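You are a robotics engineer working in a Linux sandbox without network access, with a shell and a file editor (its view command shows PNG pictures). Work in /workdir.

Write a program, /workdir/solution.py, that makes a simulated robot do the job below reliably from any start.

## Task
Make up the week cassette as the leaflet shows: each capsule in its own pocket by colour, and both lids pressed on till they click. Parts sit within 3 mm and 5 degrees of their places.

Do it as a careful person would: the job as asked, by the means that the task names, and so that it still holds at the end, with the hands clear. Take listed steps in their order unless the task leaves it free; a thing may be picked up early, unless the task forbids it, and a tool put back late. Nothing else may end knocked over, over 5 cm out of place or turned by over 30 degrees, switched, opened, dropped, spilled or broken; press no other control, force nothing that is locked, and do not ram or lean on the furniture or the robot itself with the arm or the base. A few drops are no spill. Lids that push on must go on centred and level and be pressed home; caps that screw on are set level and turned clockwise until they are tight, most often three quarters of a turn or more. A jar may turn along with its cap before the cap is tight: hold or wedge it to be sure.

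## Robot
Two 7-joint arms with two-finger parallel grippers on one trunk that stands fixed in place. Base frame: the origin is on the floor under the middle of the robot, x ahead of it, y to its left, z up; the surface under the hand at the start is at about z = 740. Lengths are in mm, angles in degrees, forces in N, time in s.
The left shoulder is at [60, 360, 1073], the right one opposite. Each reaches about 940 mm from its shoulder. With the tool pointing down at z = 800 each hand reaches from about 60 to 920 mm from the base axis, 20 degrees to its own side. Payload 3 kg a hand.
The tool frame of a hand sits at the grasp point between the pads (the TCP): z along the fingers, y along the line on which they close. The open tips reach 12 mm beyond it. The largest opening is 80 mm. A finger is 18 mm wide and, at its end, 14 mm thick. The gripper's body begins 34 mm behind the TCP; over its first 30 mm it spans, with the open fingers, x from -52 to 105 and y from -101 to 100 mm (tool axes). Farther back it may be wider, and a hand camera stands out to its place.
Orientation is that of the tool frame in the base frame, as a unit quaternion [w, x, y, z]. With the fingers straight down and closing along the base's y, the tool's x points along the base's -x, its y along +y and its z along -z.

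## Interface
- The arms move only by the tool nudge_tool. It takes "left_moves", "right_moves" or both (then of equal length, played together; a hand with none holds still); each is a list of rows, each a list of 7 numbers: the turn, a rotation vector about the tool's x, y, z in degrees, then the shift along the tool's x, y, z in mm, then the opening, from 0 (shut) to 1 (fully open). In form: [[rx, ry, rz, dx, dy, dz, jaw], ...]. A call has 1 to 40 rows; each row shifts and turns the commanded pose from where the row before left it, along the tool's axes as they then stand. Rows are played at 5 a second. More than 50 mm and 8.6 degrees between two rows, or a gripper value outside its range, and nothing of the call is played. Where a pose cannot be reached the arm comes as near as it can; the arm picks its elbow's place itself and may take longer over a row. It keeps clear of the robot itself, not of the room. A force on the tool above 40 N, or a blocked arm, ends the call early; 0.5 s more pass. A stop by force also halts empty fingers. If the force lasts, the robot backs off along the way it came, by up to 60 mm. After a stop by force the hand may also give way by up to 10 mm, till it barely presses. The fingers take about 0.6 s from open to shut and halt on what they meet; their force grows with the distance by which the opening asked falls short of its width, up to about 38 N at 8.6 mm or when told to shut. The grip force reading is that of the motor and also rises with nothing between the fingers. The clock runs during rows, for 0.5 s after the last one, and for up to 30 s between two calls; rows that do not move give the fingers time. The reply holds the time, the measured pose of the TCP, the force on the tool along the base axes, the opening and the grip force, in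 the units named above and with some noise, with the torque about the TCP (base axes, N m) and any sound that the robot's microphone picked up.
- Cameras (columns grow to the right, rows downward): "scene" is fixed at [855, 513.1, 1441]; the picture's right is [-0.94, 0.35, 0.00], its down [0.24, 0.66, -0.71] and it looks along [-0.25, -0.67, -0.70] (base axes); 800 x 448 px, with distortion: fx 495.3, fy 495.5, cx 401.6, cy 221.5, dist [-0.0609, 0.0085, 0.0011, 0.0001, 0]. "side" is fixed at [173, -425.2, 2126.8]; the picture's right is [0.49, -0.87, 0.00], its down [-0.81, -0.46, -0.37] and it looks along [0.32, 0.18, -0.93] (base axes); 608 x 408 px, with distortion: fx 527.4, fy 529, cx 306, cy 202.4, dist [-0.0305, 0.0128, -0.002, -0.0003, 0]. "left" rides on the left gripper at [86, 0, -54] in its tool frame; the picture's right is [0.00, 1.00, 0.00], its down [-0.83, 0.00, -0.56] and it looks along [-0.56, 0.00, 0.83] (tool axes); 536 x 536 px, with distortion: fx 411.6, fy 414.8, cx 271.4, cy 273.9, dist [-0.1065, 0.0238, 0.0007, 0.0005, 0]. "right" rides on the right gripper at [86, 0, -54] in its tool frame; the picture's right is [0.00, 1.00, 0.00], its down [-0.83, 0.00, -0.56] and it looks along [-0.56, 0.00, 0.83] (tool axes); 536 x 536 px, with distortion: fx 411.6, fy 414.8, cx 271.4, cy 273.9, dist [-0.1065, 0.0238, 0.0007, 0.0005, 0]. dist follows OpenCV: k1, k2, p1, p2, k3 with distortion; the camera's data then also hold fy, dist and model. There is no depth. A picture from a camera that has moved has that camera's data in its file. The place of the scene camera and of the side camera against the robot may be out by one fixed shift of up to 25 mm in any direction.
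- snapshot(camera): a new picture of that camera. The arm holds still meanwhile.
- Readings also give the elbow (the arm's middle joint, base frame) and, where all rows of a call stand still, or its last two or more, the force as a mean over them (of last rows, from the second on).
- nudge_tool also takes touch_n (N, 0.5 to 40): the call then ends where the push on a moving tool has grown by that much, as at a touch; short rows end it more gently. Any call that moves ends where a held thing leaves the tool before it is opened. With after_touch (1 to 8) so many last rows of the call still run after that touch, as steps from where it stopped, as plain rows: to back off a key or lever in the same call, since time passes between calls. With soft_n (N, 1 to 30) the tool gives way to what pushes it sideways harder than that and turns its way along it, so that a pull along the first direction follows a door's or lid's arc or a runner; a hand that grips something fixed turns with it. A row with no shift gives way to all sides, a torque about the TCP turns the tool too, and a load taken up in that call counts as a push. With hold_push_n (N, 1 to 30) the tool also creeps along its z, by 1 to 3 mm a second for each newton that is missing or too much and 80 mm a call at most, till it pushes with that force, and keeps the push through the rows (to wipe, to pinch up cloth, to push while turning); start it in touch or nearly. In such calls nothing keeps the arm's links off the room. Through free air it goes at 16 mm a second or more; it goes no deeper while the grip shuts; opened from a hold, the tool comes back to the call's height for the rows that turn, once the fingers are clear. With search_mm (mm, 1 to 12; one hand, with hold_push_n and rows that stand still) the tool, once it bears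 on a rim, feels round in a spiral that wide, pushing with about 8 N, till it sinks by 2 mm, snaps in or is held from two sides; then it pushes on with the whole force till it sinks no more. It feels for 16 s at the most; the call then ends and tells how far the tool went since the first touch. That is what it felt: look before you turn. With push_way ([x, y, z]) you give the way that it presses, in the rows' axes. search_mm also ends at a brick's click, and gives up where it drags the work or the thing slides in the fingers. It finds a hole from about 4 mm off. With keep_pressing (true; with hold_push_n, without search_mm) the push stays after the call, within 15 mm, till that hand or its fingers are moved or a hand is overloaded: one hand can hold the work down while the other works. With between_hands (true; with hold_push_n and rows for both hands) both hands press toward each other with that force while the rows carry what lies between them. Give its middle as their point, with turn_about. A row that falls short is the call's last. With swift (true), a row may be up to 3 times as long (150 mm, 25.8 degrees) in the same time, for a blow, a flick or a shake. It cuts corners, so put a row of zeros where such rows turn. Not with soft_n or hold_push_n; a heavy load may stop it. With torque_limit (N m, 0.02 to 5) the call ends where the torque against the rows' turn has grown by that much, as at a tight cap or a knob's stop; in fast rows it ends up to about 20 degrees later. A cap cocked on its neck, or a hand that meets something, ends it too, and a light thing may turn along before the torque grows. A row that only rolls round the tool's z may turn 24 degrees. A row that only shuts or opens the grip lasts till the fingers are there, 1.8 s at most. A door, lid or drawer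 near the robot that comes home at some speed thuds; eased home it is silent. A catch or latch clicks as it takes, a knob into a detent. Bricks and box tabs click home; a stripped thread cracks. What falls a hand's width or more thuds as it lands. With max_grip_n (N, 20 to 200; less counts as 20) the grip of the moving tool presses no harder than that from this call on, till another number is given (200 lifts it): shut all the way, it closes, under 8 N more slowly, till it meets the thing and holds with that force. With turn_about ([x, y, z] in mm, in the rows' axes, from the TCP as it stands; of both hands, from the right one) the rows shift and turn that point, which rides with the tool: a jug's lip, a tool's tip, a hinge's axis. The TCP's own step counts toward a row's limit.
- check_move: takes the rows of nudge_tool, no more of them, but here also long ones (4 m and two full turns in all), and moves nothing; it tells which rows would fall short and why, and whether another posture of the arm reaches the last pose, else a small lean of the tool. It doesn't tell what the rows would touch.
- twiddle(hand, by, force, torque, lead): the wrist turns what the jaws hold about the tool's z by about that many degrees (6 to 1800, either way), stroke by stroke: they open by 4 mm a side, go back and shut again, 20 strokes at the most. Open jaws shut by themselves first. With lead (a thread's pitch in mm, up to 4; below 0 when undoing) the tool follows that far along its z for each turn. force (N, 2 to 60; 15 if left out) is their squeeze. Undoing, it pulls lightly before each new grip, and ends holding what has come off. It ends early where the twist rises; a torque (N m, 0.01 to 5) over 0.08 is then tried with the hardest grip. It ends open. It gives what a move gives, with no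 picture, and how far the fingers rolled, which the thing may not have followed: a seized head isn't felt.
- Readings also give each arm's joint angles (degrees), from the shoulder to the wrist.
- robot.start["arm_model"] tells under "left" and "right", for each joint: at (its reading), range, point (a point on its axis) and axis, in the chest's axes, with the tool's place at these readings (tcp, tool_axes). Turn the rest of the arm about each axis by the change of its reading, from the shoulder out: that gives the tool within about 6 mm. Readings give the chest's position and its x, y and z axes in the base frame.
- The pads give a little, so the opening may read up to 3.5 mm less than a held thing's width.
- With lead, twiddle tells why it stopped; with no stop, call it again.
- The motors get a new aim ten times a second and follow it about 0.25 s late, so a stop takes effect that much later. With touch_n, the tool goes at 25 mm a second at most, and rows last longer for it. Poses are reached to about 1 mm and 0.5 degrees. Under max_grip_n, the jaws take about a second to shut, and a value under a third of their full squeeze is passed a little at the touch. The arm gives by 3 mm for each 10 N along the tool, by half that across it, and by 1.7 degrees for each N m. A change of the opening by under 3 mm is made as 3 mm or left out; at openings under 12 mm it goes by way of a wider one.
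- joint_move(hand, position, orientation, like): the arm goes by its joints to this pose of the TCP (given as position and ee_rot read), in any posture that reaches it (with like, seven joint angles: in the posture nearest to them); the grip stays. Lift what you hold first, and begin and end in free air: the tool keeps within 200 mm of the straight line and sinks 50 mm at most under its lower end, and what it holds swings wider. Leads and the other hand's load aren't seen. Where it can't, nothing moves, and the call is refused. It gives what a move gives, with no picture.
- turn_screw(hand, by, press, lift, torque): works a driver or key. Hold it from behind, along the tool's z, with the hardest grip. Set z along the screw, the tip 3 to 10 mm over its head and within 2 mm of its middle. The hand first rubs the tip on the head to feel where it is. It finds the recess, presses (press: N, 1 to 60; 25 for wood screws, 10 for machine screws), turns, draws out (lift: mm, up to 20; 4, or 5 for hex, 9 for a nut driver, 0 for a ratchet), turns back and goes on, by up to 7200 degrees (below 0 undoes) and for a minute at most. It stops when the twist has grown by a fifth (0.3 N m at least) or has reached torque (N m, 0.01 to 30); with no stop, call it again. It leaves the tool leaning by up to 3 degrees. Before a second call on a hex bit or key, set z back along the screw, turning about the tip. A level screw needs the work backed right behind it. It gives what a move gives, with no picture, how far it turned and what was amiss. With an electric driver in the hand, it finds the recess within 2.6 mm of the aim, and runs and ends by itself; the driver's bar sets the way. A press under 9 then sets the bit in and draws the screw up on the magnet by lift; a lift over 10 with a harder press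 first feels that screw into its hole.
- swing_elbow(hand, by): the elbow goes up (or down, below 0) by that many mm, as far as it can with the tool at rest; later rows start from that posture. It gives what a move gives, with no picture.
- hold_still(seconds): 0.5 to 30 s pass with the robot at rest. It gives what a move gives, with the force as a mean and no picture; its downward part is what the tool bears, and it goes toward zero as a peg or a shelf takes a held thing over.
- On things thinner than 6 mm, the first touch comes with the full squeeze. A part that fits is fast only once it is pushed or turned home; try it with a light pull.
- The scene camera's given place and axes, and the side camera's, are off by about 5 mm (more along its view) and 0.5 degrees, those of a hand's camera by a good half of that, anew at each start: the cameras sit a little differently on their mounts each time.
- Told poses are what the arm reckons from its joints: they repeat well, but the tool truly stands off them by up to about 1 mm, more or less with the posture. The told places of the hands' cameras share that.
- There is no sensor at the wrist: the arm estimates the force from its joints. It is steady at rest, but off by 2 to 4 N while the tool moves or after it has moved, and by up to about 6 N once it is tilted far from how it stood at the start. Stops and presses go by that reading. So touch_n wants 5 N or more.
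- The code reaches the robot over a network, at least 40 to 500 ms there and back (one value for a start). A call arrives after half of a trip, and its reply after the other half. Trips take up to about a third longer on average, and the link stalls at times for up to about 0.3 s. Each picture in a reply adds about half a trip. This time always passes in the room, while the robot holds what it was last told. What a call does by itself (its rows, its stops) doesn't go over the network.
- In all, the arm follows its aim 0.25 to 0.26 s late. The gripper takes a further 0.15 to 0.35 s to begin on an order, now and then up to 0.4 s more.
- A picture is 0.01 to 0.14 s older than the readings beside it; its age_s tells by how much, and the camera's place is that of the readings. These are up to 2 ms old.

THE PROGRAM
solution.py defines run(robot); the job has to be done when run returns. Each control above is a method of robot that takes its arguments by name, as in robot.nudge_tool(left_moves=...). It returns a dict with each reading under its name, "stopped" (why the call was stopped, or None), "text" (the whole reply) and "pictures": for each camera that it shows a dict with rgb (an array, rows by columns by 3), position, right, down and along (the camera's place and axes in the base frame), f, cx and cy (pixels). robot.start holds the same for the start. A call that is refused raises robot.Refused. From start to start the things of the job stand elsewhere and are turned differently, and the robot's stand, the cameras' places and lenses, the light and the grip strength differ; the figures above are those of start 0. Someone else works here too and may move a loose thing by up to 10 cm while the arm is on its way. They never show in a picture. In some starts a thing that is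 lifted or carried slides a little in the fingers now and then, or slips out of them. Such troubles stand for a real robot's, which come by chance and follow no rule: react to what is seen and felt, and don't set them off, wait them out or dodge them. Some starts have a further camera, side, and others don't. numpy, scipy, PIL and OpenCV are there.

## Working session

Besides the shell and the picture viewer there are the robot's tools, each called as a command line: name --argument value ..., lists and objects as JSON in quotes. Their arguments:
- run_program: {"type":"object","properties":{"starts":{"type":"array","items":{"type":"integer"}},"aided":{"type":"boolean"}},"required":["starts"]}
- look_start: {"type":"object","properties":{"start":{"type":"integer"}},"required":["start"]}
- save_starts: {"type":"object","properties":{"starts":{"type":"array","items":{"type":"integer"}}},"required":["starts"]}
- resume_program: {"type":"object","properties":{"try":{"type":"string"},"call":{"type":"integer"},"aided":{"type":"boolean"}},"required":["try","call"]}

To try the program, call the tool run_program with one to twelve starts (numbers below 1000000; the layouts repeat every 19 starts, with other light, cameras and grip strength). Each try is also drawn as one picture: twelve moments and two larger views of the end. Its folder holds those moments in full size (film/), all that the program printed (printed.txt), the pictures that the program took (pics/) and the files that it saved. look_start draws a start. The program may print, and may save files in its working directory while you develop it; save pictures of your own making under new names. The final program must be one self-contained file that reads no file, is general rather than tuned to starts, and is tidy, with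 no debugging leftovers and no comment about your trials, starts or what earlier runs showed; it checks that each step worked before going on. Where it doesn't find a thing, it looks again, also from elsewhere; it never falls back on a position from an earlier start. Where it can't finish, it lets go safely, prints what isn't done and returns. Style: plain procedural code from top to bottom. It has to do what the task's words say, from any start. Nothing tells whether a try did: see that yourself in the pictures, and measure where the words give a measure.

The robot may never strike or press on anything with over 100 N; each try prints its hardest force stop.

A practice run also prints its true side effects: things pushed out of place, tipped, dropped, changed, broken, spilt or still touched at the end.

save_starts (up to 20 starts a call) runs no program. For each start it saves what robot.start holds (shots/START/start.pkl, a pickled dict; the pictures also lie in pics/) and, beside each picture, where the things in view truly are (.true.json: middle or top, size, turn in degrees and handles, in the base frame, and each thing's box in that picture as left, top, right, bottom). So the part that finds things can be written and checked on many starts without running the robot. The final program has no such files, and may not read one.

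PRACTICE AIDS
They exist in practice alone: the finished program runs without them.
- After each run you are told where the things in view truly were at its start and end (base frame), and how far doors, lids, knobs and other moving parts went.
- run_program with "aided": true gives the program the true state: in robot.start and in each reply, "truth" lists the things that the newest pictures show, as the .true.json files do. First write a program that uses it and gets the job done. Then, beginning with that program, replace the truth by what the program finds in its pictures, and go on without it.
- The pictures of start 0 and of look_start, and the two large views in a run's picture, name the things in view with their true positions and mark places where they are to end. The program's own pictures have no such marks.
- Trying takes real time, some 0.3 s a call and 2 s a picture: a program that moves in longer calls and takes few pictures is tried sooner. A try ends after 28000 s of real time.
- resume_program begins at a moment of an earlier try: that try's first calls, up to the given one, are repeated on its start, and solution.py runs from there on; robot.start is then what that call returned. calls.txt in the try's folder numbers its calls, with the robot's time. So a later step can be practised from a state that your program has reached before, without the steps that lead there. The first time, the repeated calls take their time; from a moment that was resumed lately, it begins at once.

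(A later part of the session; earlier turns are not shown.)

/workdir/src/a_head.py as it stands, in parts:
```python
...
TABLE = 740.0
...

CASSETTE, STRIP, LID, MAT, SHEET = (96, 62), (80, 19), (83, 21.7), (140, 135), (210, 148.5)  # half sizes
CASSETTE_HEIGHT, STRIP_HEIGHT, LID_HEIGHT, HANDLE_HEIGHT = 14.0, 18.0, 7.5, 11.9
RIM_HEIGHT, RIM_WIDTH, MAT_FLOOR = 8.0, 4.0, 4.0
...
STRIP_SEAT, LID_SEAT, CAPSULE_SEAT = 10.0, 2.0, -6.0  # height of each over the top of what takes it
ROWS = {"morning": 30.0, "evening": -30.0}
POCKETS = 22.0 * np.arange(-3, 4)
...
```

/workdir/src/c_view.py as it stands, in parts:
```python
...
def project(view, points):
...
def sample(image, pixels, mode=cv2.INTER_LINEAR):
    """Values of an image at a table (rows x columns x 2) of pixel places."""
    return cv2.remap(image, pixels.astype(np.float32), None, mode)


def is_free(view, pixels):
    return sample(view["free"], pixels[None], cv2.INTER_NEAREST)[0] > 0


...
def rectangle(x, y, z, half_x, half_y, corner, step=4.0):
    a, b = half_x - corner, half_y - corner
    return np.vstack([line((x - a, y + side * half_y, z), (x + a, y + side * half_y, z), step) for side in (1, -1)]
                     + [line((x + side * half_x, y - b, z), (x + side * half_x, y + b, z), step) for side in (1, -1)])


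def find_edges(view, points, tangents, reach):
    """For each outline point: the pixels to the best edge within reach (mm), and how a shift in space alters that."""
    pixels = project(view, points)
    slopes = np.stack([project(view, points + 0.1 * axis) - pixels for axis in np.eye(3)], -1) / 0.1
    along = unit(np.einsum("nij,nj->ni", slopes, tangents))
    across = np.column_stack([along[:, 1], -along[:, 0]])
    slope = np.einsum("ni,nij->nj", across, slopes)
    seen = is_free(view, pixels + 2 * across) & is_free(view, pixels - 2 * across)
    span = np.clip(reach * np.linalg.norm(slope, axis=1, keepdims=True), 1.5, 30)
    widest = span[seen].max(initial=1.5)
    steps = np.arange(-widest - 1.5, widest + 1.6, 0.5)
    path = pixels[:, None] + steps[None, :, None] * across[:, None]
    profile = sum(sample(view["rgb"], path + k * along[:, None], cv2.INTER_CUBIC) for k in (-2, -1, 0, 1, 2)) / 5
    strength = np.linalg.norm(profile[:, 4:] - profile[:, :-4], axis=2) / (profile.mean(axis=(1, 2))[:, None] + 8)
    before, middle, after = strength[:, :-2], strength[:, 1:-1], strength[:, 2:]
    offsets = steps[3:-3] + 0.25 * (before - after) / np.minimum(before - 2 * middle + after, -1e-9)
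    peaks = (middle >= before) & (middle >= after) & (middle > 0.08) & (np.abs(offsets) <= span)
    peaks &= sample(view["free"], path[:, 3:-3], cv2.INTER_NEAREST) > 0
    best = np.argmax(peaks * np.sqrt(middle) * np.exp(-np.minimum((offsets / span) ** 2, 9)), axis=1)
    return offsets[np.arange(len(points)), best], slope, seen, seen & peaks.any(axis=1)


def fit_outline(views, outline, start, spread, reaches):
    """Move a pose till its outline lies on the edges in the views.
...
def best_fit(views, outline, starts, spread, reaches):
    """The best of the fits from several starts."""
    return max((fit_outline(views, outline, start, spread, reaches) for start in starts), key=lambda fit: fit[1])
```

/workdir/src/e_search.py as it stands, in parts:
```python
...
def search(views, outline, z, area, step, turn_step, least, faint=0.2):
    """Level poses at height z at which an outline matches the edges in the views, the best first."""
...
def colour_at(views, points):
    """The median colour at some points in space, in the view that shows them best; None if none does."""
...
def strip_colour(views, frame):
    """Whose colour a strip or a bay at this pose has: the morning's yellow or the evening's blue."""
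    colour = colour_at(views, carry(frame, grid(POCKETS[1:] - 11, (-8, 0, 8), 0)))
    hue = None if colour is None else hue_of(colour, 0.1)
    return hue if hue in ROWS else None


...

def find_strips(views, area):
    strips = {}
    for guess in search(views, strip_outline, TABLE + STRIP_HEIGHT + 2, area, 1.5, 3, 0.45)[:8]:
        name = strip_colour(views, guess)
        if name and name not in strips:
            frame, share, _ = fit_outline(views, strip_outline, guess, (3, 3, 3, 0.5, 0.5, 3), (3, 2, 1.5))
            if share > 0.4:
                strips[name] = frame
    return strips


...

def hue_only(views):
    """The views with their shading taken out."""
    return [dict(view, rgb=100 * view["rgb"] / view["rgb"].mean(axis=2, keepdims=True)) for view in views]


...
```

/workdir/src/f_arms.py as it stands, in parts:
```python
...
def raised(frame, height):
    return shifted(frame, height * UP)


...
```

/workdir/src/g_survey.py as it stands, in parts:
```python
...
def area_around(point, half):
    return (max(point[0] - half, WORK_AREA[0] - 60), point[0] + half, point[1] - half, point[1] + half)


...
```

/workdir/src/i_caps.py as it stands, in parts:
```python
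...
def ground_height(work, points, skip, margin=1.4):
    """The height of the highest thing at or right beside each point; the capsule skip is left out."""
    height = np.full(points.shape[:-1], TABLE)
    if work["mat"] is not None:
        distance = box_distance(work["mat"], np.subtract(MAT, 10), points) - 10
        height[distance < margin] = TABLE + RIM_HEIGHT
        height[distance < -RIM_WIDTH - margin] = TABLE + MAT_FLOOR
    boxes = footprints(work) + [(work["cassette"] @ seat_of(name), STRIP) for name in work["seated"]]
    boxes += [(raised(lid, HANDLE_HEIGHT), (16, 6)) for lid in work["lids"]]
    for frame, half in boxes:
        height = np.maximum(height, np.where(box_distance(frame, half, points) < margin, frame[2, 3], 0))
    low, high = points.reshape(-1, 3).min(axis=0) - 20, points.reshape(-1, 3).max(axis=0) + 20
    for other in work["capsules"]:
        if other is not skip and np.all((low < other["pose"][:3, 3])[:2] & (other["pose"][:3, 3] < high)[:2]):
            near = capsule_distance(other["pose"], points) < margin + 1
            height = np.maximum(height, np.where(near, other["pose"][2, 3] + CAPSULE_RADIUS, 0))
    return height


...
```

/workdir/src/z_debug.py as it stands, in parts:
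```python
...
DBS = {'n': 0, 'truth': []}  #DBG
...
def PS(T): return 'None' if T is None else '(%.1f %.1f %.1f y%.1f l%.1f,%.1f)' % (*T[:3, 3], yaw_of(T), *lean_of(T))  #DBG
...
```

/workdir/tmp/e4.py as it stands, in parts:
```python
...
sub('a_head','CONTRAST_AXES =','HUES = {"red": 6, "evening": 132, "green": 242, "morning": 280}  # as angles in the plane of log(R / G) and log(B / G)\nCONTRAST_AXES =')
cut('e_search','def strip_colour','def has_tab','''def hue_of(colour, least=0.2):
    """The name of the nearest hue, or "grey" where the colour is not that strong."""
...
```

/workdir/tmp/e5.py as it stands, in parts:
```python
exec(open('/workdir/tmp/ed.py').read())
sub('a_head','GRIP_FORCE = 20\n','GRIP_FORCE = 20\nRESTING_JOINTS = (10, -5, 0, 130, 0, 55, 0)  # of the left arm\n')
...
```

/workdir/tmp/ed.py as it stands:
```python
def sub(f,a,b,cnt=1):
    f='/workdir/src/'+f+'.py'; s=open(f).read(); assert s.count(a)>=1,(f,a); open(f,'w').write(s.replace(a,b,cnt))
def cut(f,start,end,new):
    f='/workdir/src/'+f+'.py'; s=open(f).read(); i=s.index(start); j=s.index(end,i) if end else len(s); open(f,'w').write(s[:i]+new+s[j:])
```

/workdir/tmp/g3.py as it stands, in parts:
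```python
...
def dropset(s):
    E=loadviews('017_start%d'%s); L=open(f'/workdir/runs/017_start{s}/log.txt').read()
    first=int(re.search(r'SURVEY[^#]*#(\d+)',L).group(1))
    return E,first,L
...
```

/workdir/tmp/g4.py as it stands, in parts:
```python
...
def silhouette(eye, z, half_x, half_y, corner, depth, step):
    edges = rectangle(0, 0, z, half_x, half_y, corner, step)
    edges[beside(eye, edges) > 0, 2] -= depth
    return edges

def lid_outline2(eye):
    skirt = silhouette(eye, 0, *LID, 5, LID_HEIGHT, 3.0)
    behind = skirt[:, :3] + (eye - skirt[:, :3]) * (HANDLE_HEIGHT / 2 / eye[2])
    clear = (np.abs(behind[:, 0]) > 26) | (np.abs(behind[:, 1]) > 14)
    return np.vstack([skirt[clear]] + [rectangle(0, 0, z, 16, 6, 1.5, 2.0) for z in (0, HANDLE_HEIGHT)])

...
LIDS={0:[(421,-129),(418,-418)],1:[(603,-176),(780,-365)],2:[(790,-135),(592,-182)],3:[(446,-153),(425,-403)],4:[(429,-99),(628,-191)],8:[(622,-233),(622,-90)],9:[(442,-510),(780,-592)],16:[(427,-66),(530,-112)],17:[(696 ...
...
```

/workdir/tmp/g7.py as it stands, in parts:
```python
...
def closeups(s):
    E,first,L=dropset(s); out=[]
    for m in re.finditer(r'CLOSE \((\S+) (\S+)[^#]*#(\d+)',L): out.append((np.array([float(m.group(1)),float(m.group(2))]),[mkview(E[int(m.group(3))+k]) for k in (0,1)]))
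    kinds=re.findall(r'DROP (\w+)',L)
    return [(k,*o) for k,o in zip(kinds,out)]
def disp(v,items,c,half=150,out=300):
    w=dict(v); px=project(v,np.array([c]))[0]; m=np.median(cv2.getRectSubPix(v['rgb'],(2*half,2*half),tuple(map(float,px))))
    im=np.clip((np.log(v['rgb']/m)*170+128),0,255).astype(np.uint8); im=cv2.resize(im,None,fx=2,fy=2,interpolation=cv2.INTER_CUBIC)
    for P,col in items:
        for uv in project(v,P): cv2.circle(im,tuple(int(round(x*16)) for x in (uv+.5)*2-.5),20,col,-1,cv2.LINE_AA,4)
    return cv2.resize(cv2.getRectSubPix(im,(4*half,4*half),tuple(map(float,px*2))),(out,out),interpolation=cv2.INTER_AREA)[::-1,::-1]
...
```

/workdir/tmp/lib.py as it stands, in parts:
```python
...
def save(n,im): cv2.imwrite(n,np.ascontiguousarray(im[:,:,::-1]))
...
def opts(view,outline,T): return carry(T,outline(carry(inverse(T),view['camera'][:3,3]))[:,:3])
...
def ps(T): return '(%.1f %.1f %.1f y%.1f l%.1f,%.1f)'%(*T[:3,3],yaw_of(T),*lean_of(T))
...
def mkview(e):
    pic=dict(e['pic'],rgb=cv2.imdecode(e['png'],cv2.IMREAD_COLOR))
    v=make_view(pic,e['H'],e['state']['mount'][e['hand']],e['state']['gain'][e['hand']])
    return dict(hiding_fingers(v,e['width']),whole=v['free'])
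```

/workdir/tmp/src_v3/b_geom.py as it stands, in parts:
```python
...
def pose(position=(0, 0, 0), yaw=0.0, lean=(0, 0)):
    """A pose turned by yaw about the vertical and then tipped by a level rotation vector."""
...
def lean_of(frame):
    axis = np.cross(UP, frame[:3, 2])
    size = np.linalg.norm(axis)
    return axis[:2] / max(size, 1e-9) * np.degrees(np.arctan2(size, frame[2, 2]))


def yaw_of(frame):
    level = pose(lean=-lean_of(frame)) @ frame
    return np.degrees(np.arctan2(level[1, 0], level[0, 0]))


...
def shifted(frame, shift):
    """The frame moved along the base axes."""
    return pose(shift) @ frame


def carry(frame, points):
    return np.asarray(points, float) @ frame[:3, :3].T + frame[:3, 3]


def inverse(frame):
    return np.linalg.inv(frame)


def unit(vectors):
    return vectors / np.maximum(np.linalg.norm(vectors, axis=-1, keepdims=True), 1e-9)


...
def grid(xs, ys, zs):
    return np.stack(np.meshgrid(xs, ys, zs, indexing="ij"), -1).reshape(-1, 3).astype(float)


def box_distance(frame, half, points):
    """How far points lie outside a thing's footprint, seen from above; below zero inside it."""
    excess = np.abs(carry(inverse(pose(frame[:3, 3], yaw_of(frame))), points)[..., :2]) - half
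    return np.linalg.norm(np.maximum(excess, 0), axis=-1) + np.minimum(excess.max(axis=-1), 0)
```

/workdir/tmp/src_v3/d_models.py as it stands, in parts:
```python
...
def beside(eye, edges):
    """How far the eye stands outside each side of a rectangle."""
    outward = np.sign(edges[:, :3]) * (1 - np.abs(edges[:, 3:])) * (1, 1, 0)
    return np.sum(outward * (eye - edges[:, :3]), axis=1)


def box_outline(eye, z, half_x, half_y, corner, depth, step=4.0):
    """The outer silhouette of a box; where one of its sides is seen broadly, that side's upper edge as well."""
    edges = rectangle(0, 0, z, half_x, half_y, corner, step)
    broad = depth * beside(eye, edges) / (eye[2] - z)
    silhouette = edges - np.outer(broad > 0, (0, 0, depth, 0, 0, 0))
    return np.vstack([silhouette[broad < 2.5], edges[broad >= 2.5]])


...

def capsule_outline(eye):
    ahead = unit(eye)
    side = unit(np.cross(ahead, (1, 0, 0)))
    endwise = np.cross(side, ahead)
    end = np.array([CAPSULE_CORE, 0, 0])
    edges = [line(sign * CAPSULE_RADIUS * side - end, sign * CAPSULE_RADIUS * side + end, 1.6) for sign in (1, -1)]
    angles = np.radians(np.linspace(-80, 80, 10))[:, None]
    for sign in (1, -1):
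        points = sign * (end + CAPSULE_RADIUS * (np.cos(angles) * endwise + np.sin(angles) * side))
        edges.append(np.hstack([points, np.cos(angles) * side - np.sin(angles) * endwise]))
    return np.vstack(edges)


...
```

```bash
cd /workdir && cp -r src tmp/src_v4 && python3 - <<'E'
exec(open('/workdir/tmp/ed.py').read())
cut('d_models','def lid_outline','def capsule_outline','''def silhouette(eye, half, corner, depth, step):
    """The outer edges of a box: its upper ones on the far sides, its lower ones on the near sides."""
    edges = rectangle(0, 0, 0, *half, corner, step)
    edges[beside(eye, edges) > 0, 2] = -depth
    return edges


def lid_outline(eye):
    skirt = silhouette(eye, LID, 5, LID_HEIGHT, 3.0)
    behind = skirt[:, :3] + (eye - skirt[:, :3]) * (HANDLE_HEIGHT / 2 / eye[2])
    clear = (np.abs(behind[:, 0]) > 26) | (np.abs(behind[:, 1]) > 14)
    return np.vstack([skirt[clear]] + [rectangle(0, 0, z, *HANDLE, 1.5, 2.0) for z in (0, HANDLE_HEIGHT)])


def mat_outline(eye):
    return silhouette(eye, MAT, 16, RIM_HEIGHT, 5.0)


''')
sub('a_head','CASSETTE, STRIP, LID, MAT, SHEET = (96, 62), (80, 19), (83, 21.7), (140, 135), (210, 148.5)  # half sizes',
 'CASSETTE, STRIP, LID, HANDLE, MAT, SHEET = (96, 62), (80, 19), (83, 21.7), (16, 6), (140, 135), (210, 148.5)  # half sizes')
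sub('i_caps','(raised(lid, HANDLE_HEIGHT), (16, 6))','(raised(lid, HANDLE_HEIGHT), HANDLE)')
sub('c_view','np.sqrt(middle)','np.sqrt(np.abs(middle))')
sub('c_view','(profile.mean(axis=(1, 2))[:, None] + 8)','(np.abs(profile).mean(axis=(1, 2))[:, None] + 8)')
sub('c_view','np.sqrt(np.abs(middle))','np.sqrt(middle)')
cut('e_search','def find_strips','def hue_only','''def sunk(frame, half, height):
    """How far the lowest corner of a box lies under the table's top."""
    return TABLE - carry(frame, grid((-half[0], half[0]), (-half[1], half[1]), -height))[:, 2].min()


def fit_resting(views, outline, guess, half, height):
    """Fit a strip or lid that looks like a level guess, be it flat or leaning on something.  Returns merit and pose."""
    views = [view for view in views if is_free(view, project(view, carry(guess, grid((-40, 0, 40), 0, 0)))).any()]
    if not views:
        return 0.0, guess
    sight = min((view["camera"][:3, 3] - guess[:3, 3] for view in views), key=np.linalg.norm)
    best = (0.0, guess)
    for lean in [(roll, tip) for roll in (0, 12, -12, 24, -24) for tip in (0, 5, -5)]:
        tipped = guess @ pose(lean=lean)
        for lift in np.array(FLOORS) + sunk(tipped, half, height):
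            if abs(lift) < 9 and best[0] < 0.85:
                frame, share, _ = fit_outline(views, outline, shifted(tipped, sight * lift / sight[2]),
                                              (3, 3, 2, 4, 2, 3), (4, 2, 1.2, 1))
                merit = share - 0.03 * max(0, sunk(frame, half, height) - 1) - np.linalg.norm(lean_of(frame)) / 400
                best = max(best, (merit, frame), key=lambda fit: fit[0])
    return best


def guesses(views, outline, area, height, least, faint):
    """Level poses at which a thing of that height may lie on the table or on what stands on it."""
    return [guess for floor in (2, 9, 16, 23) for guess in search(views, outline, TABLE + floor + height, area, 1.5, 3, least, faint)[:30]]


def find_strips(views, area):
    """For the name of each strip that the views show: how well they do, and its pose."""
    strips = {}
    for guess in guesses(views, strip_outline, area, STRIP_HEIGHT, 0.35, 0.2):
        name = strip_colour(views, guess)
        if name and strips.get(name, (0,))[0] < 0.8:
            fit = fit_resting(views, strip_outline, guess, STRIP, STRIP_HEIGHT)
            strips[name] = max(strips.get(name, fit), fit, key=lambda fit: fit[0])
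    return strips


def paleness(views, lid):
    """How much paler a lid's handle is than what lies around it, on the side where that is least."""
    xs, ys, z, rises = np.arange(-12, 13, 3), np.arange(-3, 4, 1.5), HANDLE_HEIGHT / 2, []
    for view in views:
        eye = carry(inverse(lid), view["camera"][:3, 3])
        x, y = np.abs(eye[:2]) / eye[2] * z + HANDLE + 2.5
        parts = [grid(xs, ys, z), grid(xs, y, z), grid(xs, -y, z), grid(x, ys, z), grid(-x, ys, z)]
        pixels = [project(view, carry(lid, part)) for part in parts]
        if is_free(view, np.vstack(pixels)).all():
            core, *sides = [np.log(sample(view["rgb"], part[None])[0].min(axis=1)).mean() for part in pixels]
            rises.append(core - np.array(sides))
    return np.mean(rises, axis=0).min() if rises else 0.0


def stark(views):
    """The views with their contrast doubled, which brings out a clear lid."""
    return [dict(view, rgb=view["rgb"] ** 2 / 100) for view in views]


def find_lids(views, area):
    """The lids that the views show, the clearest first: how well they do, and the pose."""
    lids, starker = [], stark(views)
    for guess in guesses(views, lid_outline, area, LID_HEIGHT, 0.2, 0.04):
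        if paleness(views, guess) > 0.02 and all(merit < 0.9 or box_distance(lid, LID, guess[:3, 3]) > 10 for merit, lid in lids):
            merit, lid = fit_resting(starker, lid_outline, guess, LID, LID_HEIGHT)
            lids.append((merit + min(paleness(views, lid), 0.15), lid))
    lids.sort(key=lambda fit: -fit[0])
    return [(merit, lid) for index, (merit, lid) in enumerate(lids)
            if all(box_distance(other, LID, lid[:3, 3]) > 10 for _, other in lids[:index])]


''')
sub('a_head','ROWS = {','FLOORS = (4, 0, 8, 14, 24)  # heights on which a loose strip or lid may rest: tray, table, rim, cassette, strips\nROWS = {')
E
cat > tmp/g9.py <<'E'
import sys; B=sys.argv[1:]; sys.argv=sys.argv[:1]; exec(open('/workdir/tmp/g7.py').read()); exec(open('/workdir/tmp/lib.py').read())
for s in map(int,B):
    E,first,L=dropset(s)
    for r in (0,1,2):
      V=[mkview(E[n]) for n in range(first+9*r,first+9*r+9)][2:]; t=time.time()
      out=find_lids(V,(300,840,-760,100)); txt=''
      for P in LIDS[s]:
          h=[o for o in out if np.linalg.norm(o[1][:2,3]-P)<16]; txt+=' | '+(ps(h[0][1])+'%.2f'%h[0][0] if h else '')
      f=[o for o in out if min(np.linalg.norm(o[1][:2,3]-P) for P in LIDS[s])>=16]
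      print(s,r,round(time.time()-t),txt,'| F',' '.join('%.2f'%o[0] for o in f[:3]),flush=True)
    for kind,p,V in closeups(s):
        P=min(LIDS[s],key=lambda q:np.linalg.norm(q-p)) if kind=='lid' else p; txt=''; t=time.time()
        for k in (1,2):
            out=find_lids(V[:k],area_around(P,130)); txt+=' | '+' '.join((ps(o[1]) if np.linalg.norm(o[1][:2,3]-P)<16 else 'F')+'%.2f'%o[0] for o in out[:2])
        print('   close',kind,round(time.time()-t),txt,flush=True)
E
export OMP_NUM_THREADS=1; python3 tmp/g9.py 0 1 2 3 4 > tmp/l1.txt & python3 tmp/g9.py 8 9 16 17 > tmp/l2.txt; wait; cat tmp/l1.txt tmp/l2.txt
```

```text
0 0 8  | (420.1 -129.5 747.7 y62.0 l-0.5,0.6)0.93 | (419.7 -419.5 748.0 y60.0 l-0.5,0.5)1.00 | F 0.54 0.39 0.38
0 1 11  | (418.8 -130.5 749.1 y61.9 l-0.6,0.1)0.92 | (418.9 -419.9 748.8 y60.0 l-0.5,0.2)0.93 | F 0.67 0.51 0.43
0 2 11  | (420.1 -128.6 747.7 y62.2 l0.3,1.7)0.91 | (420.1 -418.5 747.2 y60.3 l0.2,1.5)1.00 | F 0.59 0.47
   close strip 5  | F0.57 | (711.8 -199.3 753.2 y28.8 l2.6,2.4)0.68 F0.38
   close strip 8  | F0.98 F0.69 | F0.92 F0.66
   close lid 2  | (419.5 -128.1 747.8 y61.9 l0.8,0.7)1.05 | (419.3 -128.2 747.8 y61.9 l0.9,1.2)1.10
   close lid 3  | (419.7 -417.6 747.9 y60.1 l0.8,1.1)1.04 F0.49 | (419.5 -417.8 747.8 y60.1 l0.7,0.8)1.01 F0.40
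1 0 11  | (604.2 -173.6 754.8 y162.2 l17.1,-5.6)0.77 | (780.9 -365.4 752.2 y92.3 l-0.1,3.9)1.01 | F 0.67 0.51
1 1 15  | (603.7 -173.8 756.4 y164.4 l18.4,-5.5)0.72 | (780.4 -364.8 752.5 y92.3 l-0.2,4.2)1.00 | F 0.58 0.51 0.43
1 2 8  | (602.4 -177.7 767.9 y158.0 l-8.0,3.4)0.60 | (782.1 -365.9 750.5 y92.4 l-0.0,3.2)1.01 | F 0.65 0.56
   close strip 3  | F0.73 | F0.67
   close lid 3  | (604.1 -173.0 753.1 y162.7 l18.7,-5.6)0.99 F0.79 | (604.8 -173.3 754.7 y162.4 l20.1,-6.6)1.01 F0.92
2 0 8  | (792.0 -132.7 753.5 y109.3 l0.0,5.6)0.55 | (591.9 -180.7 748.5 y112.2 l0.8,-1.6)0.94 | F 0.67
2 1 9  | (790.7 -133.0 757.2 y107.3 l-4.3,5.1)0.56 | (591.6 -180.4 748.8 y112.3 l0.3,-1.3)0.96 | F 0.58 0.28
2 2 12  | (790.6 -132.9 756.6 y108.6 l-1.3,2.0)0.59 | (592.3 -180.8 749.0 y112.1 l1.0,-3.0)0.86 | F 0.45 0.12
   close lid 7  | F0.84 (793.3 -128.3 749.7 y108.5 l2.0,-5.6)0.78 | F0.73 (794.0 -136.6 757.4 y108.8 l8.5,-20.5)0.67
   close lid 12  | (592.2 -179.3 748.4 y112.7 l-1.0,1.5)1.06 F0.87 | (591.7 -179.4 748.3 y112.7 l-0.1,-1.7)0.89 F0.73
3 0 11  | (448.9 -155.7 748.8 y81.9 l-0.6,0.7)0.91 | (427.4 -403.8 757.4 y74.1 l-9.6,-27.0)0.78 | F 0.62 0.58
3 1 9  | (447.9 -155.8 751.5 y82.3 l1.5,-4.6)0.82 | (428.1 -403.5 755.1 y73.6 l-6.6,-23.4)0.71 | F 0.57
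3 2 8  | (448.8 -154.6 749.8 y82.2 l1.2,1.0)0.84 |  | F 0.28
   close strip 4  | (612.0 -178.2 750.6 y65.1 l0.4,4.7)0.80 F0.66 | 
   close strip 4  | F0.84 | F0.59
   close lid 2  | (447.4 -154.0 750.0 y81.7 l-0.8,-1.3)0.95 | (447.6 -153.0 747.2 y82.1 l0.6,-0.7)1.01
   close lid 12  | (427.0 -398.6 758.8 y74.0 l-9.9,-26.5)0.80 F0.77 | F0.78 F0.72
4 0 9  | (428.5 -99.7 747.7 y65.2 l-0.2,1.5)0.92 | (629.9 -190.5 757.3 y161.0 l20.6,-7.5)0.76 | F 0.64 0.46
4 1 13  | (428.0 -99.5 748.0 y65.2 l0.1,0.8)0.84 | (628.9 -190.4 756.9 y161.1 l24.0,-6.5)0.77 | F 0.54 0.43 0.36
4 2 6  | (428.2 -100.4 746.9 y65.3 l-1.9,-1.4)0.91 | (630.6 -190.9 755.4 y161.5 l19.2,-6.6)0.75 | F 0.41
   close strip 4  | F0.70 F0.56 | F0.74 F0.59
   close lid 5  | (429.0 -100.0 746.5 y65.3 l0.7,1.5)0.99 F0.65 | (429.4 -100.2 746.9 y65.2 l0.0,0.3)1.00 F0.65
   close lid 3  | F0.77 | (631.0 -190.8 754.4 y161.1 l19.0,-5.9)1.01 F0.75
8 0 9  |  | (619.2 -93.3 755.8 y166.2 l-11.1,3.8)0.60 | F 0.55
8 1 9  | (607.5 -234.2 771.0 y2.9 l-12.3,2.9)0.88 | (620.4 -93.2 753.6 y166.1 l4.8,-1.2)0.53 | F 0.56
8 2 8  |  | (620.2 -94.0 751.6 y166.1 l3.8,-0.1)0.58 | F 0.60 0.35
   close lid 4  | F0.81 | F0.76
   close lid 9  | F0.79 (623.8 -92.4 747.7 y165.5 l1.9,-1.3)0.63 | F0.82 (617.9 -91.4 754.8 y165.6 l-12.9,2.7)0.51
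9 0 7  | (443.6 -510.2 747.3 y147.7 l-0.6,0.5)1.01 | (782.8 -592.9 751.3 y87.4 l0.2,2.8)1.00 | F 0.58 0.38
9 1 8  | (442.7 -510.6 747.4 y147.7 l0.0,-0.7)0.90 | (782.0 -594.0 751.7 y87.4 l0.2,3.0)0.99 | F 0.57 0.55
9 2 8  | (442.6 -509.3 749.5 y147.7 l-0.9,0.0)0.87 | (782.6 -591.8 752.7 y87.3 l0.4,3.9)0.96 | F 0.51
   close strip 9  | F0.87 F0.59 | (568.3 -255.6 755.1 y79.7 l4.2,-1.0)0.68 F0.49
   close strip 9  | F0.89 | F0.81
   close lid 3  | (443.2 -511.2 747.2 y147.8 l1.1,-1.5)1.01 | (442.9 -510.8 747.6 y147.7 l-0.1,-0.7)0.98
16 0 8  | (426.5 -66.4 762.9 y91.2 l-3.6,-8.6)0.77 | (523.7 -116.3 753.5 y89.9 l-0.7,1.5)0.62 | F 0.50
16 1 8  | (426.6 -66.3 762.3 y91.3 l3.9,-6.4)0.77 | (524.1 -114.4 752.8 y90.9 l1.2,1.2)0.65 | F 0.46
16 2 9  | (427.2 -67.8 757.8 y90.9 l0.7,-6.8)0.76 | (524.0 -115.3 752.2 y91.0 l1.6,1.0)0.70 | F -0.13
   close strip 9  | (655.3 -137.6 759.8 y73.0 l-1.1,7.1)0.85 F0.76 | (655.2 -137.2 761.6 y73.0 l-1.7,4.7)0.80 F0.64
   close lid 9  | (428.7 -67.9 748.7 y91.5 l-0.9,2.3)0.89 F0.64 | (428.7 -67.4 747.9 y91.6 l-0.4,0.2)0.92 F0.62
   close lid 10  | F0.88 F0.72 | F0.89 F0.75
17 0 10  | (697.3 -450.5 752.4 y84.3 l0.2,1.5)0.93 | (703.7 -53.5 745.8 y3.0 l-2.9,0.0)0.71 | F 0.66 0.55
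17 1 10  | (696.9 -450.3 752.1 y84.3 l0.2,1.8)0.97 | (701.7 -53.4 748.8 y3.4 l0.9,0.4)0.87 | F 0.60 0.38
17 2 10  | (697.4 -450.3 752.8 y84.0 l-0.4,2.2)0.94 | (703.2 -53.5 756.6 y3.7 l6.8,0.4)0.81 | F 0.68
   close lid 3  | (703.1 -53.3 747.2 y3.6 l0.2,-0.7)1.01 F0.52 | (702.9 -53.2 747.2 y3.6 l-0.0,-0.3)1.07
```

```bash
cd /workdir
cat > tmp/g10.py <<'E'
import sys; B=sys.argv[1:]; sys.argv=sys.argv[:1]; exec(open('/workdir/tmp/g7.py').read()); exec(open('/workdir/tmp/lib.py').read())
ims=[]
for s,i in ((0,1),(1,1),(2,0),(2,1),(3,3),(8,0),(9,0),(9,1),(16,0),(16,2),(8,1),(4,2)):
    kind,p,V=closeups(s)[i]
    P=min(LIDS[s],key=lambda q:np.linalg.norm(q-p)) if kind=='lid' else p
    out=find_lids(V[:1],area_around(P,130))
    f=[o for o in out if kind=='strip' or np.linalg.norm(o[1][:2,3]-P)>16][:1]
    for m,T in f:
        c=colour_at(V[:1],carry(T,grid(np.arange(-12,13,3),(-3,0,3),6)))
        print(s,kind,'%.2f'%m,ps(T),'pale %.2f'%paleness(V[:1],T),None if c is None else np.log(c/c[1]))
        ims.append(disp(V[0],[(opts(V[0],lid_outline,T),(255,0,0))],T[:3,3],170,400))
ims+=[ims[0]*0]*(-len(ims)%4)
save('/workdir/tmp/o.png',np.vstack([np.hstack(ims[i:i+4]) for i in range(0,len(ims),4)]))
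E
python3 tmp/g10.py
```

```text
0 strip 0.98 (418.7 -416.3 747.4 y59.4 l0.3,-0.3) pale 0.03 [-0.05  0.    0.05]
1 lid 0.79 (599.0 -116.1 752.3 y157.8 l3.2,-2.1) pale -0.07 [ 0.15  0.   -0.8 ]
2 lid 0.84 (689.0 -224.6 776.6 y23.8 l15.0,5.5) pale 0.11 [-0.24  0.    0.29]
2 lid 0.87 (651.8 -156.4 749.3 y114.2 l-0.1,0.7) pale 0.07 [-0.3   0.    0.38]
3 lid 0.77 (467.7 -421.1 761.5 y73.0 l-1.3,14.4) pale 0.17 [-0.26  0.    0.3 ]
8 lid 0.81 (636.8 -274.4 752.0 y2.6 l-5.4,-0.1) pale 0.23 [ 0.03  0.   -0.09]
9 strip 0.87 (569.8 -250.5 751.2 y79.4 l-0.5,0.0) pale 0.11 [ 0.09  0.   -0.89]
9 strip 0.89 (539.5 -561.7 749.7 y82.5 l0.8,-2.9) pale 0.14 [-0.29  0.    0.33]
16 strip 0.85 (655.3 -137.6 759.8 y73.0 l-1.1,7.1) pale 0.07 [-0.29  0.    0.32]
16 lid 0.88 (427.7 -66.2 747.5 y92.2 l-0.6,-0.5) pale 0.05 [-0.06  0.    0.04]
8 lid 0.79 (605.0 -186.7 754.9 y176.6 l-0.7,-0.6) pale 0.05 [-0.29  0.    0.3 ]
4 lid 0.77 (643.6 -139.5 754.0 y162.1 l-12.7,2.9) pale 0.03 [ 0.16  0.   -0.75]
```

View /workdir/tmp/o.png

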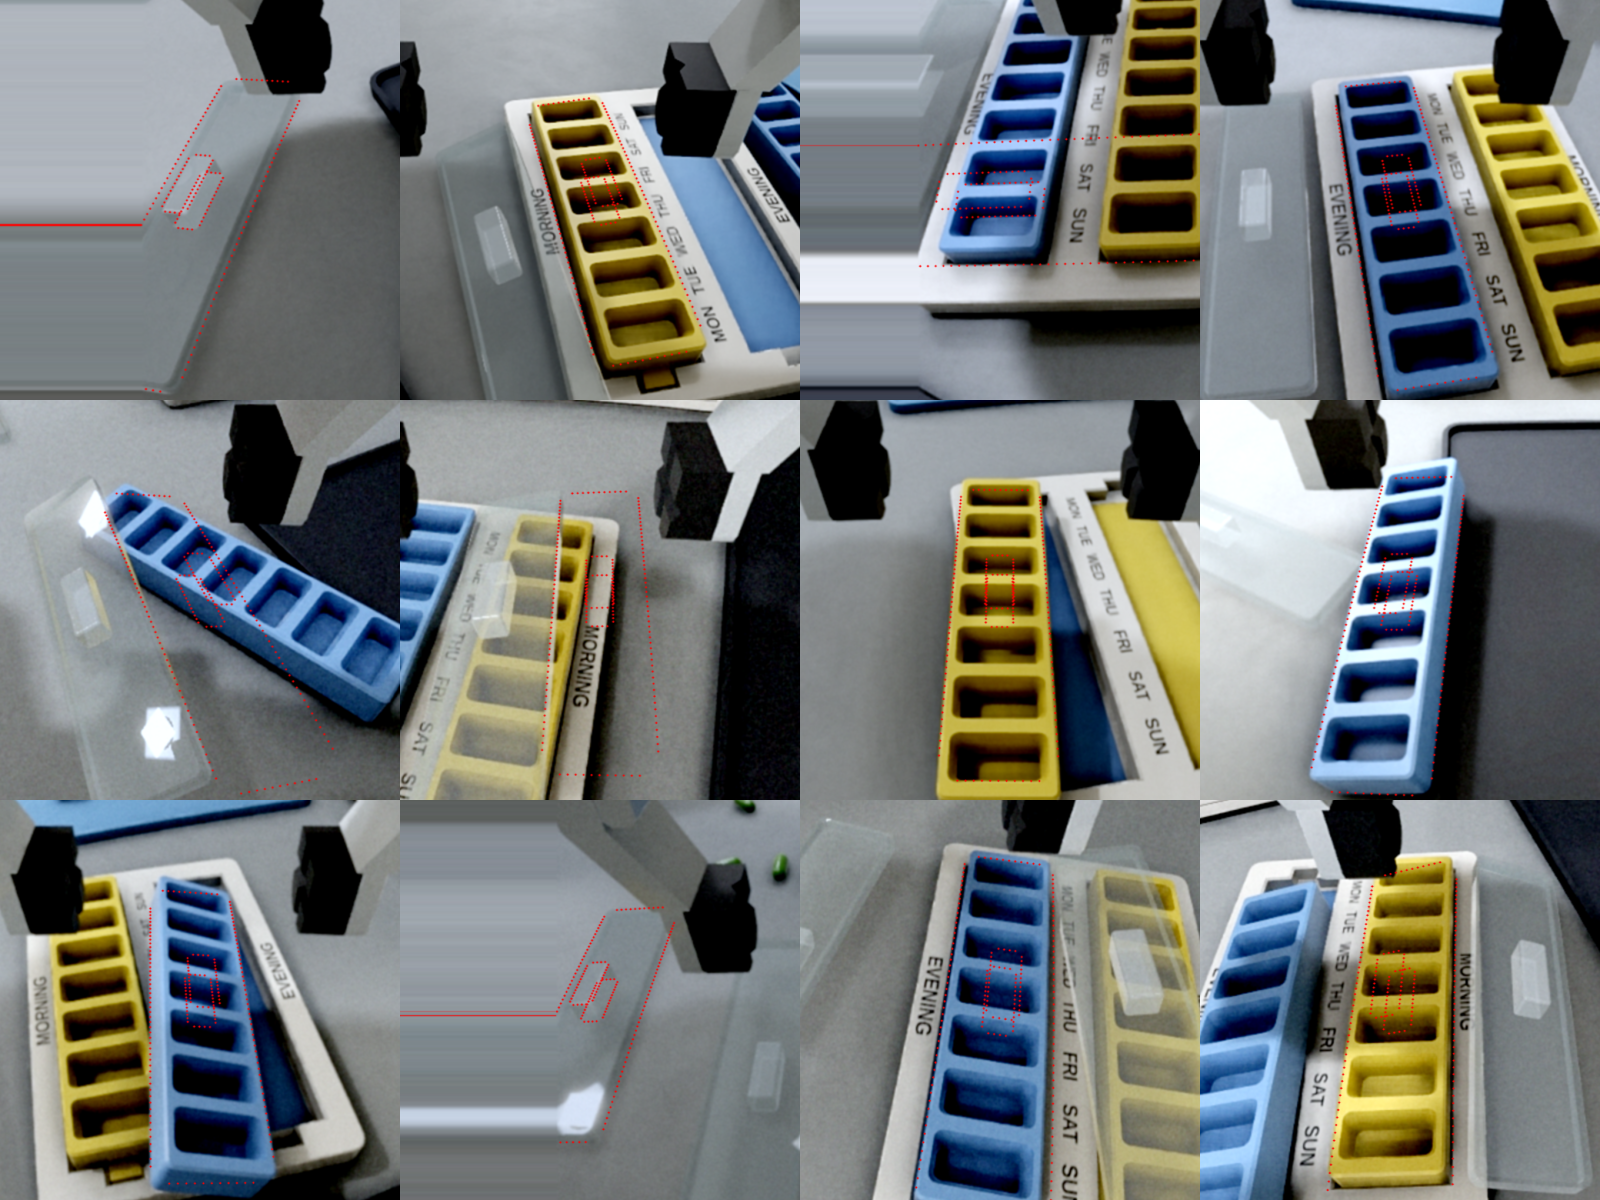

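```bash
cd /workdir && python3 - <<'E'
exec(open('/workdir/tmp/ed.py').read())
cut('e_search','def fit_resting','def hue_only','''def fit_resting(views, outline, guess, half, height):
    """Fit a strip or lid that looks like a level guess, be it flat or leaning on something.  Returns merit and pose."""
    views = [view for view in views if is_free(view, project(view, carry(guess, grid((-40, 0, 40), 0, 0)))).any()]
    best = (0.0, guess)
    for lean in [(roll, tip) for roll in (0, 12, -12, 24, -24) for tip in (0, 5, -5) if views]:
        sight = min((view["camera"][:3, 3] - guess[:3, 3] for view in views), key=np.linalg.norm)
        tipped = guess @ pose(lean=lean)
        for lift in np.array(FLOORS) + sunk(tipped, half, height):
            if abs(lift) < 9 and best[0] < 0.85:
                start = shifted(tipped, sight * lift / sight[2])
                frame, share, _ = fit_outline(views, outline, start, (3, 3, 2, 4, 2, 3), (4, 2, 1.2, 1))
                merit = share - 0.03 * max(0, sunk(frame, half, height) - 1) - np.linalg.norm(lean_of(frame)) / 400
                best = max(best, (merit, frame), key=merit_of)
    return best


def merit_of(fit):
    return fit[0]


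def fit_strip(views, guess):
    return fit_resting(views, strip_outline, guess, STRIP, STRIP_HEIGHT)


def find_strip(views, area, name):
    """The pose of a loose strip that stands on its base, on the table or on something; None if it is not seen."""
    best = (0.55, None)
    for floor in (2, 9, 16, 23):
        for guess in search(views, strip_outline, TABLE + floor + STRIP_HEIGHT, area, 1.5, 3, 0.35)[:12]:
            if best[0] < 0.8 and strip_colour(views, guess) == name:
                best = max(best, fit_strip(views, guess), key=merit_of)
    LOG('strip', name, round(best[0], 2), end=' ')  #DBG
    return best[1]


def mottling(views, strip):
    """Above zero if this face of a strip shows pockets, below zero if it is plain, zero if it is not seen."""
    marks = []
    for view in views:
        pixels = project(view, carry(strip, grid(np.arange(-66, 67, 2), 8, 0)))
        seen = is_free(view, pixels)
        if unit(carry(inverse(strip), view["camera"][:3, 3]))[2] > 0.2 and seen.mean() > 0.5:
            shade = np.log(sample(view["rgb"], pixels[seen][None])[0].mean(axis=1))
            marks.append(np.mean(np.abs(shade[4:] - shade[:-4])) - 0.05)
    LOG('mottling', np.array(marks), end=' ')  #DBG
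    return np.mean(marks) if marks else 0.0


def find_tipped_strip(views, area, name):
    """The pose of a strip that lies on its side; None if it is not seen."""
    def outline(eye):
        return box_outline(eye, 0, STRIP[0], STRIP_HEIGHT / 2, 4, 2 * STRIP[1])

    for guess in search(views, outline, TABLE + 2 + 2 * STRIP[1], area, 1.5, 3, 0.5)[:8]:
        if strip_colour(views, guess) == name:
            side, share, _ = fit_outline(views, outline, guess, (3, 3, 3, 0.5, 0.5, 3), (4, 2, 1.5))
            LOG('on side', PS(side), round(share, 2), end=' ')  #DBG
            if share > 0.7:
                faces = [side @ pose(yaw=yaw) @ pose((0, STRIP_HEIGHT / 2, -STRIP[1]), 0, (-90, 0)) for yaw in (0, 180)]
                return max(faces, key=lambda face: mottling(views, face))
    return None


def paleness(views, lid):
    """How much paler a lid's handle is than what lies around it, on the side where that is least; -1 if not grey."""
    xs, ys, z = np.arange(-12, 13, 3), np.arange(-3, 4, 1.5), HANDLE_HEIGHT / 2
    rises, tints = [], []
    for view in views:
        eye = carry(inverse(lid), view["camera"][:3, 3])
        x, y = np.abs(eye[:2]) / eye[2] * z + HANDLE + 2.5
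        parts = [grid(xs, ys, z), grid(xs, y, z), grid(xs, -y, z), grid(x, ys, z), grid(-x, ys, z)]
        pixels = [project(view, carry(lid, part)) for part in parts]
        if is_free(view, np.vstack(pixels)).all():
            core, *sides = [np.log(sample(view["rgb"], part[None])[0]) for part in pixels]
            rises.append([core.min(axis=1).mean() - side.min(axis=1).mean() for side in sides])
            tints.append(np.ptp(core, axis=1).mean())
    DBS['tint'] = np.mean(tints) if tints else 9  #DBG
    return np.mean(rises, axis=0).min() if rises and np.mean(tints) < 0.3 else -1.0


def fit_lid(views, guess):
    """A clear lid is fitted with the contrast doubled; a pale handle adds to its merit."""
    merit, lid = fit_resting([dict(view, rgb=view["rgb"] ** 2 / 100) for view in views], lid_outline, guess, LID, LID_HEIGHT)
    return merit + min(paleness(views, lid), 0.15), lid


def find_lids(views, area):
    """Merit and pose of all that looks like a lid."""
    lids = []
    for floor in (2, 9, 16, 23):
        for guess in search(views, lid_outline, TABLE + floor + LID_HEIGHT, area, 1.5, 3, 0.2, 0.04)[:60]:
            known = any(merit > 0.9 and box_distance(lid, LID, guess[:3, 3]) < 10 for merit, lid in lids)
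            if not known and paleness(views, guess) > 0.02:
                lids.append(fit_lid(views, guess))
    lids.sort(key=merit_of, reverse=True)
    return [(merit, lid) for index, (merit, lid) in enumerate(lids)
            if merit > 0.45 and all(box_distance(other, LID, lid[:3, 3]) > 10 for _, other in lids[:index])]


''')
E
cat > tmp/g9.py <<'E'
import sys; B=sys.argv[1:]; sys.argv=sys.argv[:1]; exec(open('/workdir/tmp/g7.py').read()); exec(open('/workdir/tmp/lib.py').read())
def LOG(*a,**k): pass
def close(V,fit,part):
    for k in (1,2):
        level=pose(part[:3,3],yaw_of(part)); merit,part=max((fit(V[:k],raised(level,z)) for z in ((0,-9,9) if k==1 else (0,))),key=merit_of)
    return merit,part
for s in map(int,B):
    E,first,L=dropset(s); C=closeups(s)
    for r in (0,1,2):
      V=[mkview(E[n]) for n in range(first+9*r,first+9*r+9)][2:]; t=time.time()
      out=find_lids(V,(300,840,-760,100)); txt=''
      for P in LIDS[s]:
          h=[o for o in out if np.linalg.norm(o[1][:2,3]-P)<16]; txt+=' | '+('%.2f'%h[0][0] if h else '----')
          c=[c for c in C if c[0]=='lid' and min(LIDS[s],key=lambda q:np.linalg.norm(q-c[1]))==P]
          if h and c:
              m,T=close(c[0][2],fit_lid,h[0][1]); txt+=' -> %.2f %s t%.2f'%(m,ps(T),DBS['tint'])
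      f=[o for o in out if min(np.linalg.norm(o[1][:2,3]-P) for P in LIDS[s])>=16]
      print(s,r,round(time.time()-t),txt,'| F',' '.join('%.2f'%o[0] for o in f[:3]),flush=True)
E
export OMP_NUM_THREADS=1; python3 tmp/g9.py 0 1 2 3 4 > tmp/l1.txt & python3 tmp/g9.py 8 9 16 17 > tmp/l2.txt; wait; cat tmp/l1.txt tmp/l2.txt
```

```text
0 0 7  | 0.93 -> 1.10 (419.3 -128.2 747.8 y61.9 l0.9,1.2) t0.12 | 1.00 -> 1.01 (419.5 -417.8 747.8 y60.1 l0.7,0.8) t0.11 | F 
0 1 6  | 0.92 -> 1.10 (419.3 -128.2 747.8 y61.9 l0.9,1.2) t0.12 | 0.93 -> 1.01 (419.5 -417.8 747.8 y60.1 l0.7,0.8) t0.11 | F 0.51
0 2 8  | 0.91 -> 1.10 (419.3 -128.2 747.8 y61.9 l0.9,1.2) t0.12 | 1.00 -> 1.01 (419.5 -417.8 747.8 y60.1 l0.7,0.8) t0.11 | F 0.47
1 0 9  | 0.77 -> 1.01 (604.9 -173.0 754.7 y162.4 l17.8,-5.8) t0.07 | 1.01 | F 
1 1 10  | 0.72 -> 1.01 (604.9 -173.0 754.7 y162.4 l17.8,-5.8) t0.07 | 1.00 | F 
1 2 9  | 0.60 -> 0.70 (602.7 -177.3 765.4 y162.3 l41.3,-12.7) t0.06 | 1.01 | F 
2 0 8  | 0.55 -> 0.66 (794.9 -129.6 749.5 y108.6 l-0.9,4.1) t0.11 | 0.94 -> 0.89 (591.8 -179.4 748.3 y112.7 l-0.1,-1.7) t0.13 | F 
2 1 9  | 0.56 -> 0.67 (794.9 -129.5 749.3 y108.6 l-0.2,2.6) t0.11 | 0.96 -> 0.89 (591.8 -179.4 748.3 y112.7 l-0.1,-1.7) t0.13 | F 
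2 2 10  | 0.59 -> 0.67 (794.9 -129.5 749.2 y108.6 l-0.4,3.4) t0.11 | 0.86 -> 0.89 (591.8 -179.4 748.3 y112.7 l-0.1,-1.7) t0.13 | F 
3 0 9  | 0.91 -> 1.01 (447.6 -153.0 747.2 y82.1 l0.6,-0.7) t0.11 | 0.78 -> 0.97 (426.8 -401.3 757.1 y74.1 l-7.5,-27.1) t0.10 | F 
3 1 11  | 0.82 -> 1.01 (447.6 -153.0 747.2 y82.1 l0.6,-0.7) t0.11 | 0.71 -> 0.98 (427.0 -401.3 756.9 y74.1 l-7.2,-26.3) t0.10 | F 0.57
3 2 10  | 0.84 -> 1.01 (447.6 -153.0 747.2 y82.1 l0.6,-0.7) t0.11 | ---- | F 0.56
4 0 10  | 0.92 -> 1.00 (429.4 -100.1 746.8 y65.2 l0.1,0.3) t0.09 | 0.76 -> 1.02 (630.9 -190.8 754.5 y161.1 l19.2,-6.0) t0.08 | F 0.46
4 1 13  | 0.84 -> 1.00 (429.4 -100.1 746.8 y65.2 l0.1,0.3) t0.09 | 0.77 -> 1.00 (631.0 -190.8 754.4 y161.1 l18.9,-5.9) t0.08 | F 
4 2 8  | 0.91 -> 1.00 (429.4 -100.1 746.8 y65.2 l0.1,0.3) t0.09 | 0.75 -> 1.00 (631.0 -190.8 754.4 y161.1 l18.9,-5.9) t0.08 | F 
8 0 12  | ---- | 0.60 -> 0.61 (623.4 -91.4 754.3 y165.3 l-0.2,-1.1) t0.05 | F 0.57
8 1 13  | 0.88 -> 0.99 (608.4 -233.8 770.9 y2.9 l-11.8,2.7) t0.05 | 0.53 -> 0.64 (621.4 -94.2 760.2 y166.6 l-6.8,2.7) t0.05 | F 0.60 0.56
8 2 10  | ---- | 0.58 -> 0.61 (614.2 -94.2 763.2 y165.8 l-9.3,2.1) t0.05 | F 0.60
9 0 6  | 1.01 -> 0.98 (443.2 -511.0 747.2 y147.7 l-0.3,-0.7) t0.09 | 1.00 | F 
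9 1 6  | 0.90 -> 0.98 (443.2 -511.0 747.2 y147.7 l-0.3,-0.7) t0.09 | 0.99 | F 0.55
9 2 9  | 0.87 -> 0.98 (443.2 -511.0 747.2 y147.7 l-0.3,-0.7) t0.09 | 0.96 | F 
16 0 10  | 0.77 -> 0.92 (428.7 -67.4 747.8 y91.6 l-0.2,0.1) t0.11 | 0.62 -> 0.59 (523.3 -111.4 747.8 y89.6 l0.8,-2.1) t0.09 | F 
16 1 10  | 0.77 -> 0.92 (428.7 -67.4 747.8 y91.6 l-0.2,0.1) t0.11 | 0.65 -> 0.60 (523.3 -111.4 747.8 y89.6 l0.9,-2.1) t0.09 | F 0.46
16 2 9  | 0.76 -> 0.92 (428.7 -67.4 747.8 y91.6 l-0.2,0.1) t0.11 | 0.70 -> 0.59 (523.3 -111.4 747.8 y89.6 l0.9,-2.1) t0.09 | F 
17 0 9  | 0.93 | 0.71 -> 1.07 (702.9 -53.2 747.3 y3.6 l0.0,-0.3) t0.12 | F 
17 1 9  | 0.97 | 0.87 -> 1.07 (702.9 -53.2 747.3 y3.6 l0.0,-0.3) t0.12 | F 
17 2 8  | 0.94 | 0.81 -> 1.07 (702.9 -53.2 747.3 y3.6 l0.0,-0.3) t0.12 | F 
```

```bash
cd /workdir && cat > tmp/g10.py <<'E'
import sys; B=sys.argv[1:]; sys.argv=sys.argv[:1]; exec(open('/workdir/tmp/g7.py').read()); exec(open('/workdir/tmp/lib.py').read())
ims=[]
for s,i,P in ((2,0,(793,-130)),(8,1,(622,-92)),(16,2,(524,-113))):
    kind,p,V=closeups(s)[i]; S=[dict(v,rgb=v['rgb']**2/100) for v in V]
    y={2:108.6,8:165.5,16:90.5}[s]
    def ol(eye): return np.vstack([rectangle(0,0,z,*LID,5,3.) for z in (0,-LID_HEIGHT)]+[rectangle(0,0,z,*HANDLE,1.5,2.) for z in (0,HANDLE_HEIGHT)])
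    for name,rolls,zs in (('upright',(0,),(747.5,)),('over',(180,165,195,150,210),(748,752,756))):
        st=[pose((P[0]+dx,P[1]+dy,z),y)@pose(lean=(r,0)) for r in rolls for z in zs for dx in (-4,0,4) for dy in (-4,0,4)]
        T,share,_=best_fit(S,ol,st,(3,3,2,4,2,3),(4,2,1.2,1)); print(s,name,T[:3,3],'z-axis',T[:3,2],'%.2f'%share)
    ims.append(disp(V[1],[(opts(V[1],ol,T)[::2],(255,0,0))],T[:3,3],130,520))
save('/workdir/tmp/o.png',np.hstack(ims))
E
python3 tmp/g10.py
```

```text
2 upright [ 796.36 -136.82  749.3 ] z-axis [-0.21 -0.07  0.98] 0.67
2 over [ 793.71 -131.75  751.38] z-axis [ 0.02 -0.01 -1.  ] 0.84
8 upright [625.21 -86.92 746.94] z-axis [-0.04 -0.02  1.  ] 0.55
8 over [622.08 -93.54 751.35] z-axis [-0.01 -0.03 -1.  ] 0.83
16 upright [ 524.16 -115.09  751.82] z-axis [0.13 0.02 0.99] 0.62
16 over [ 525.62 -114.9   752.18] z-axis [ 0.06 -0.   -1.  ] 0.76
```

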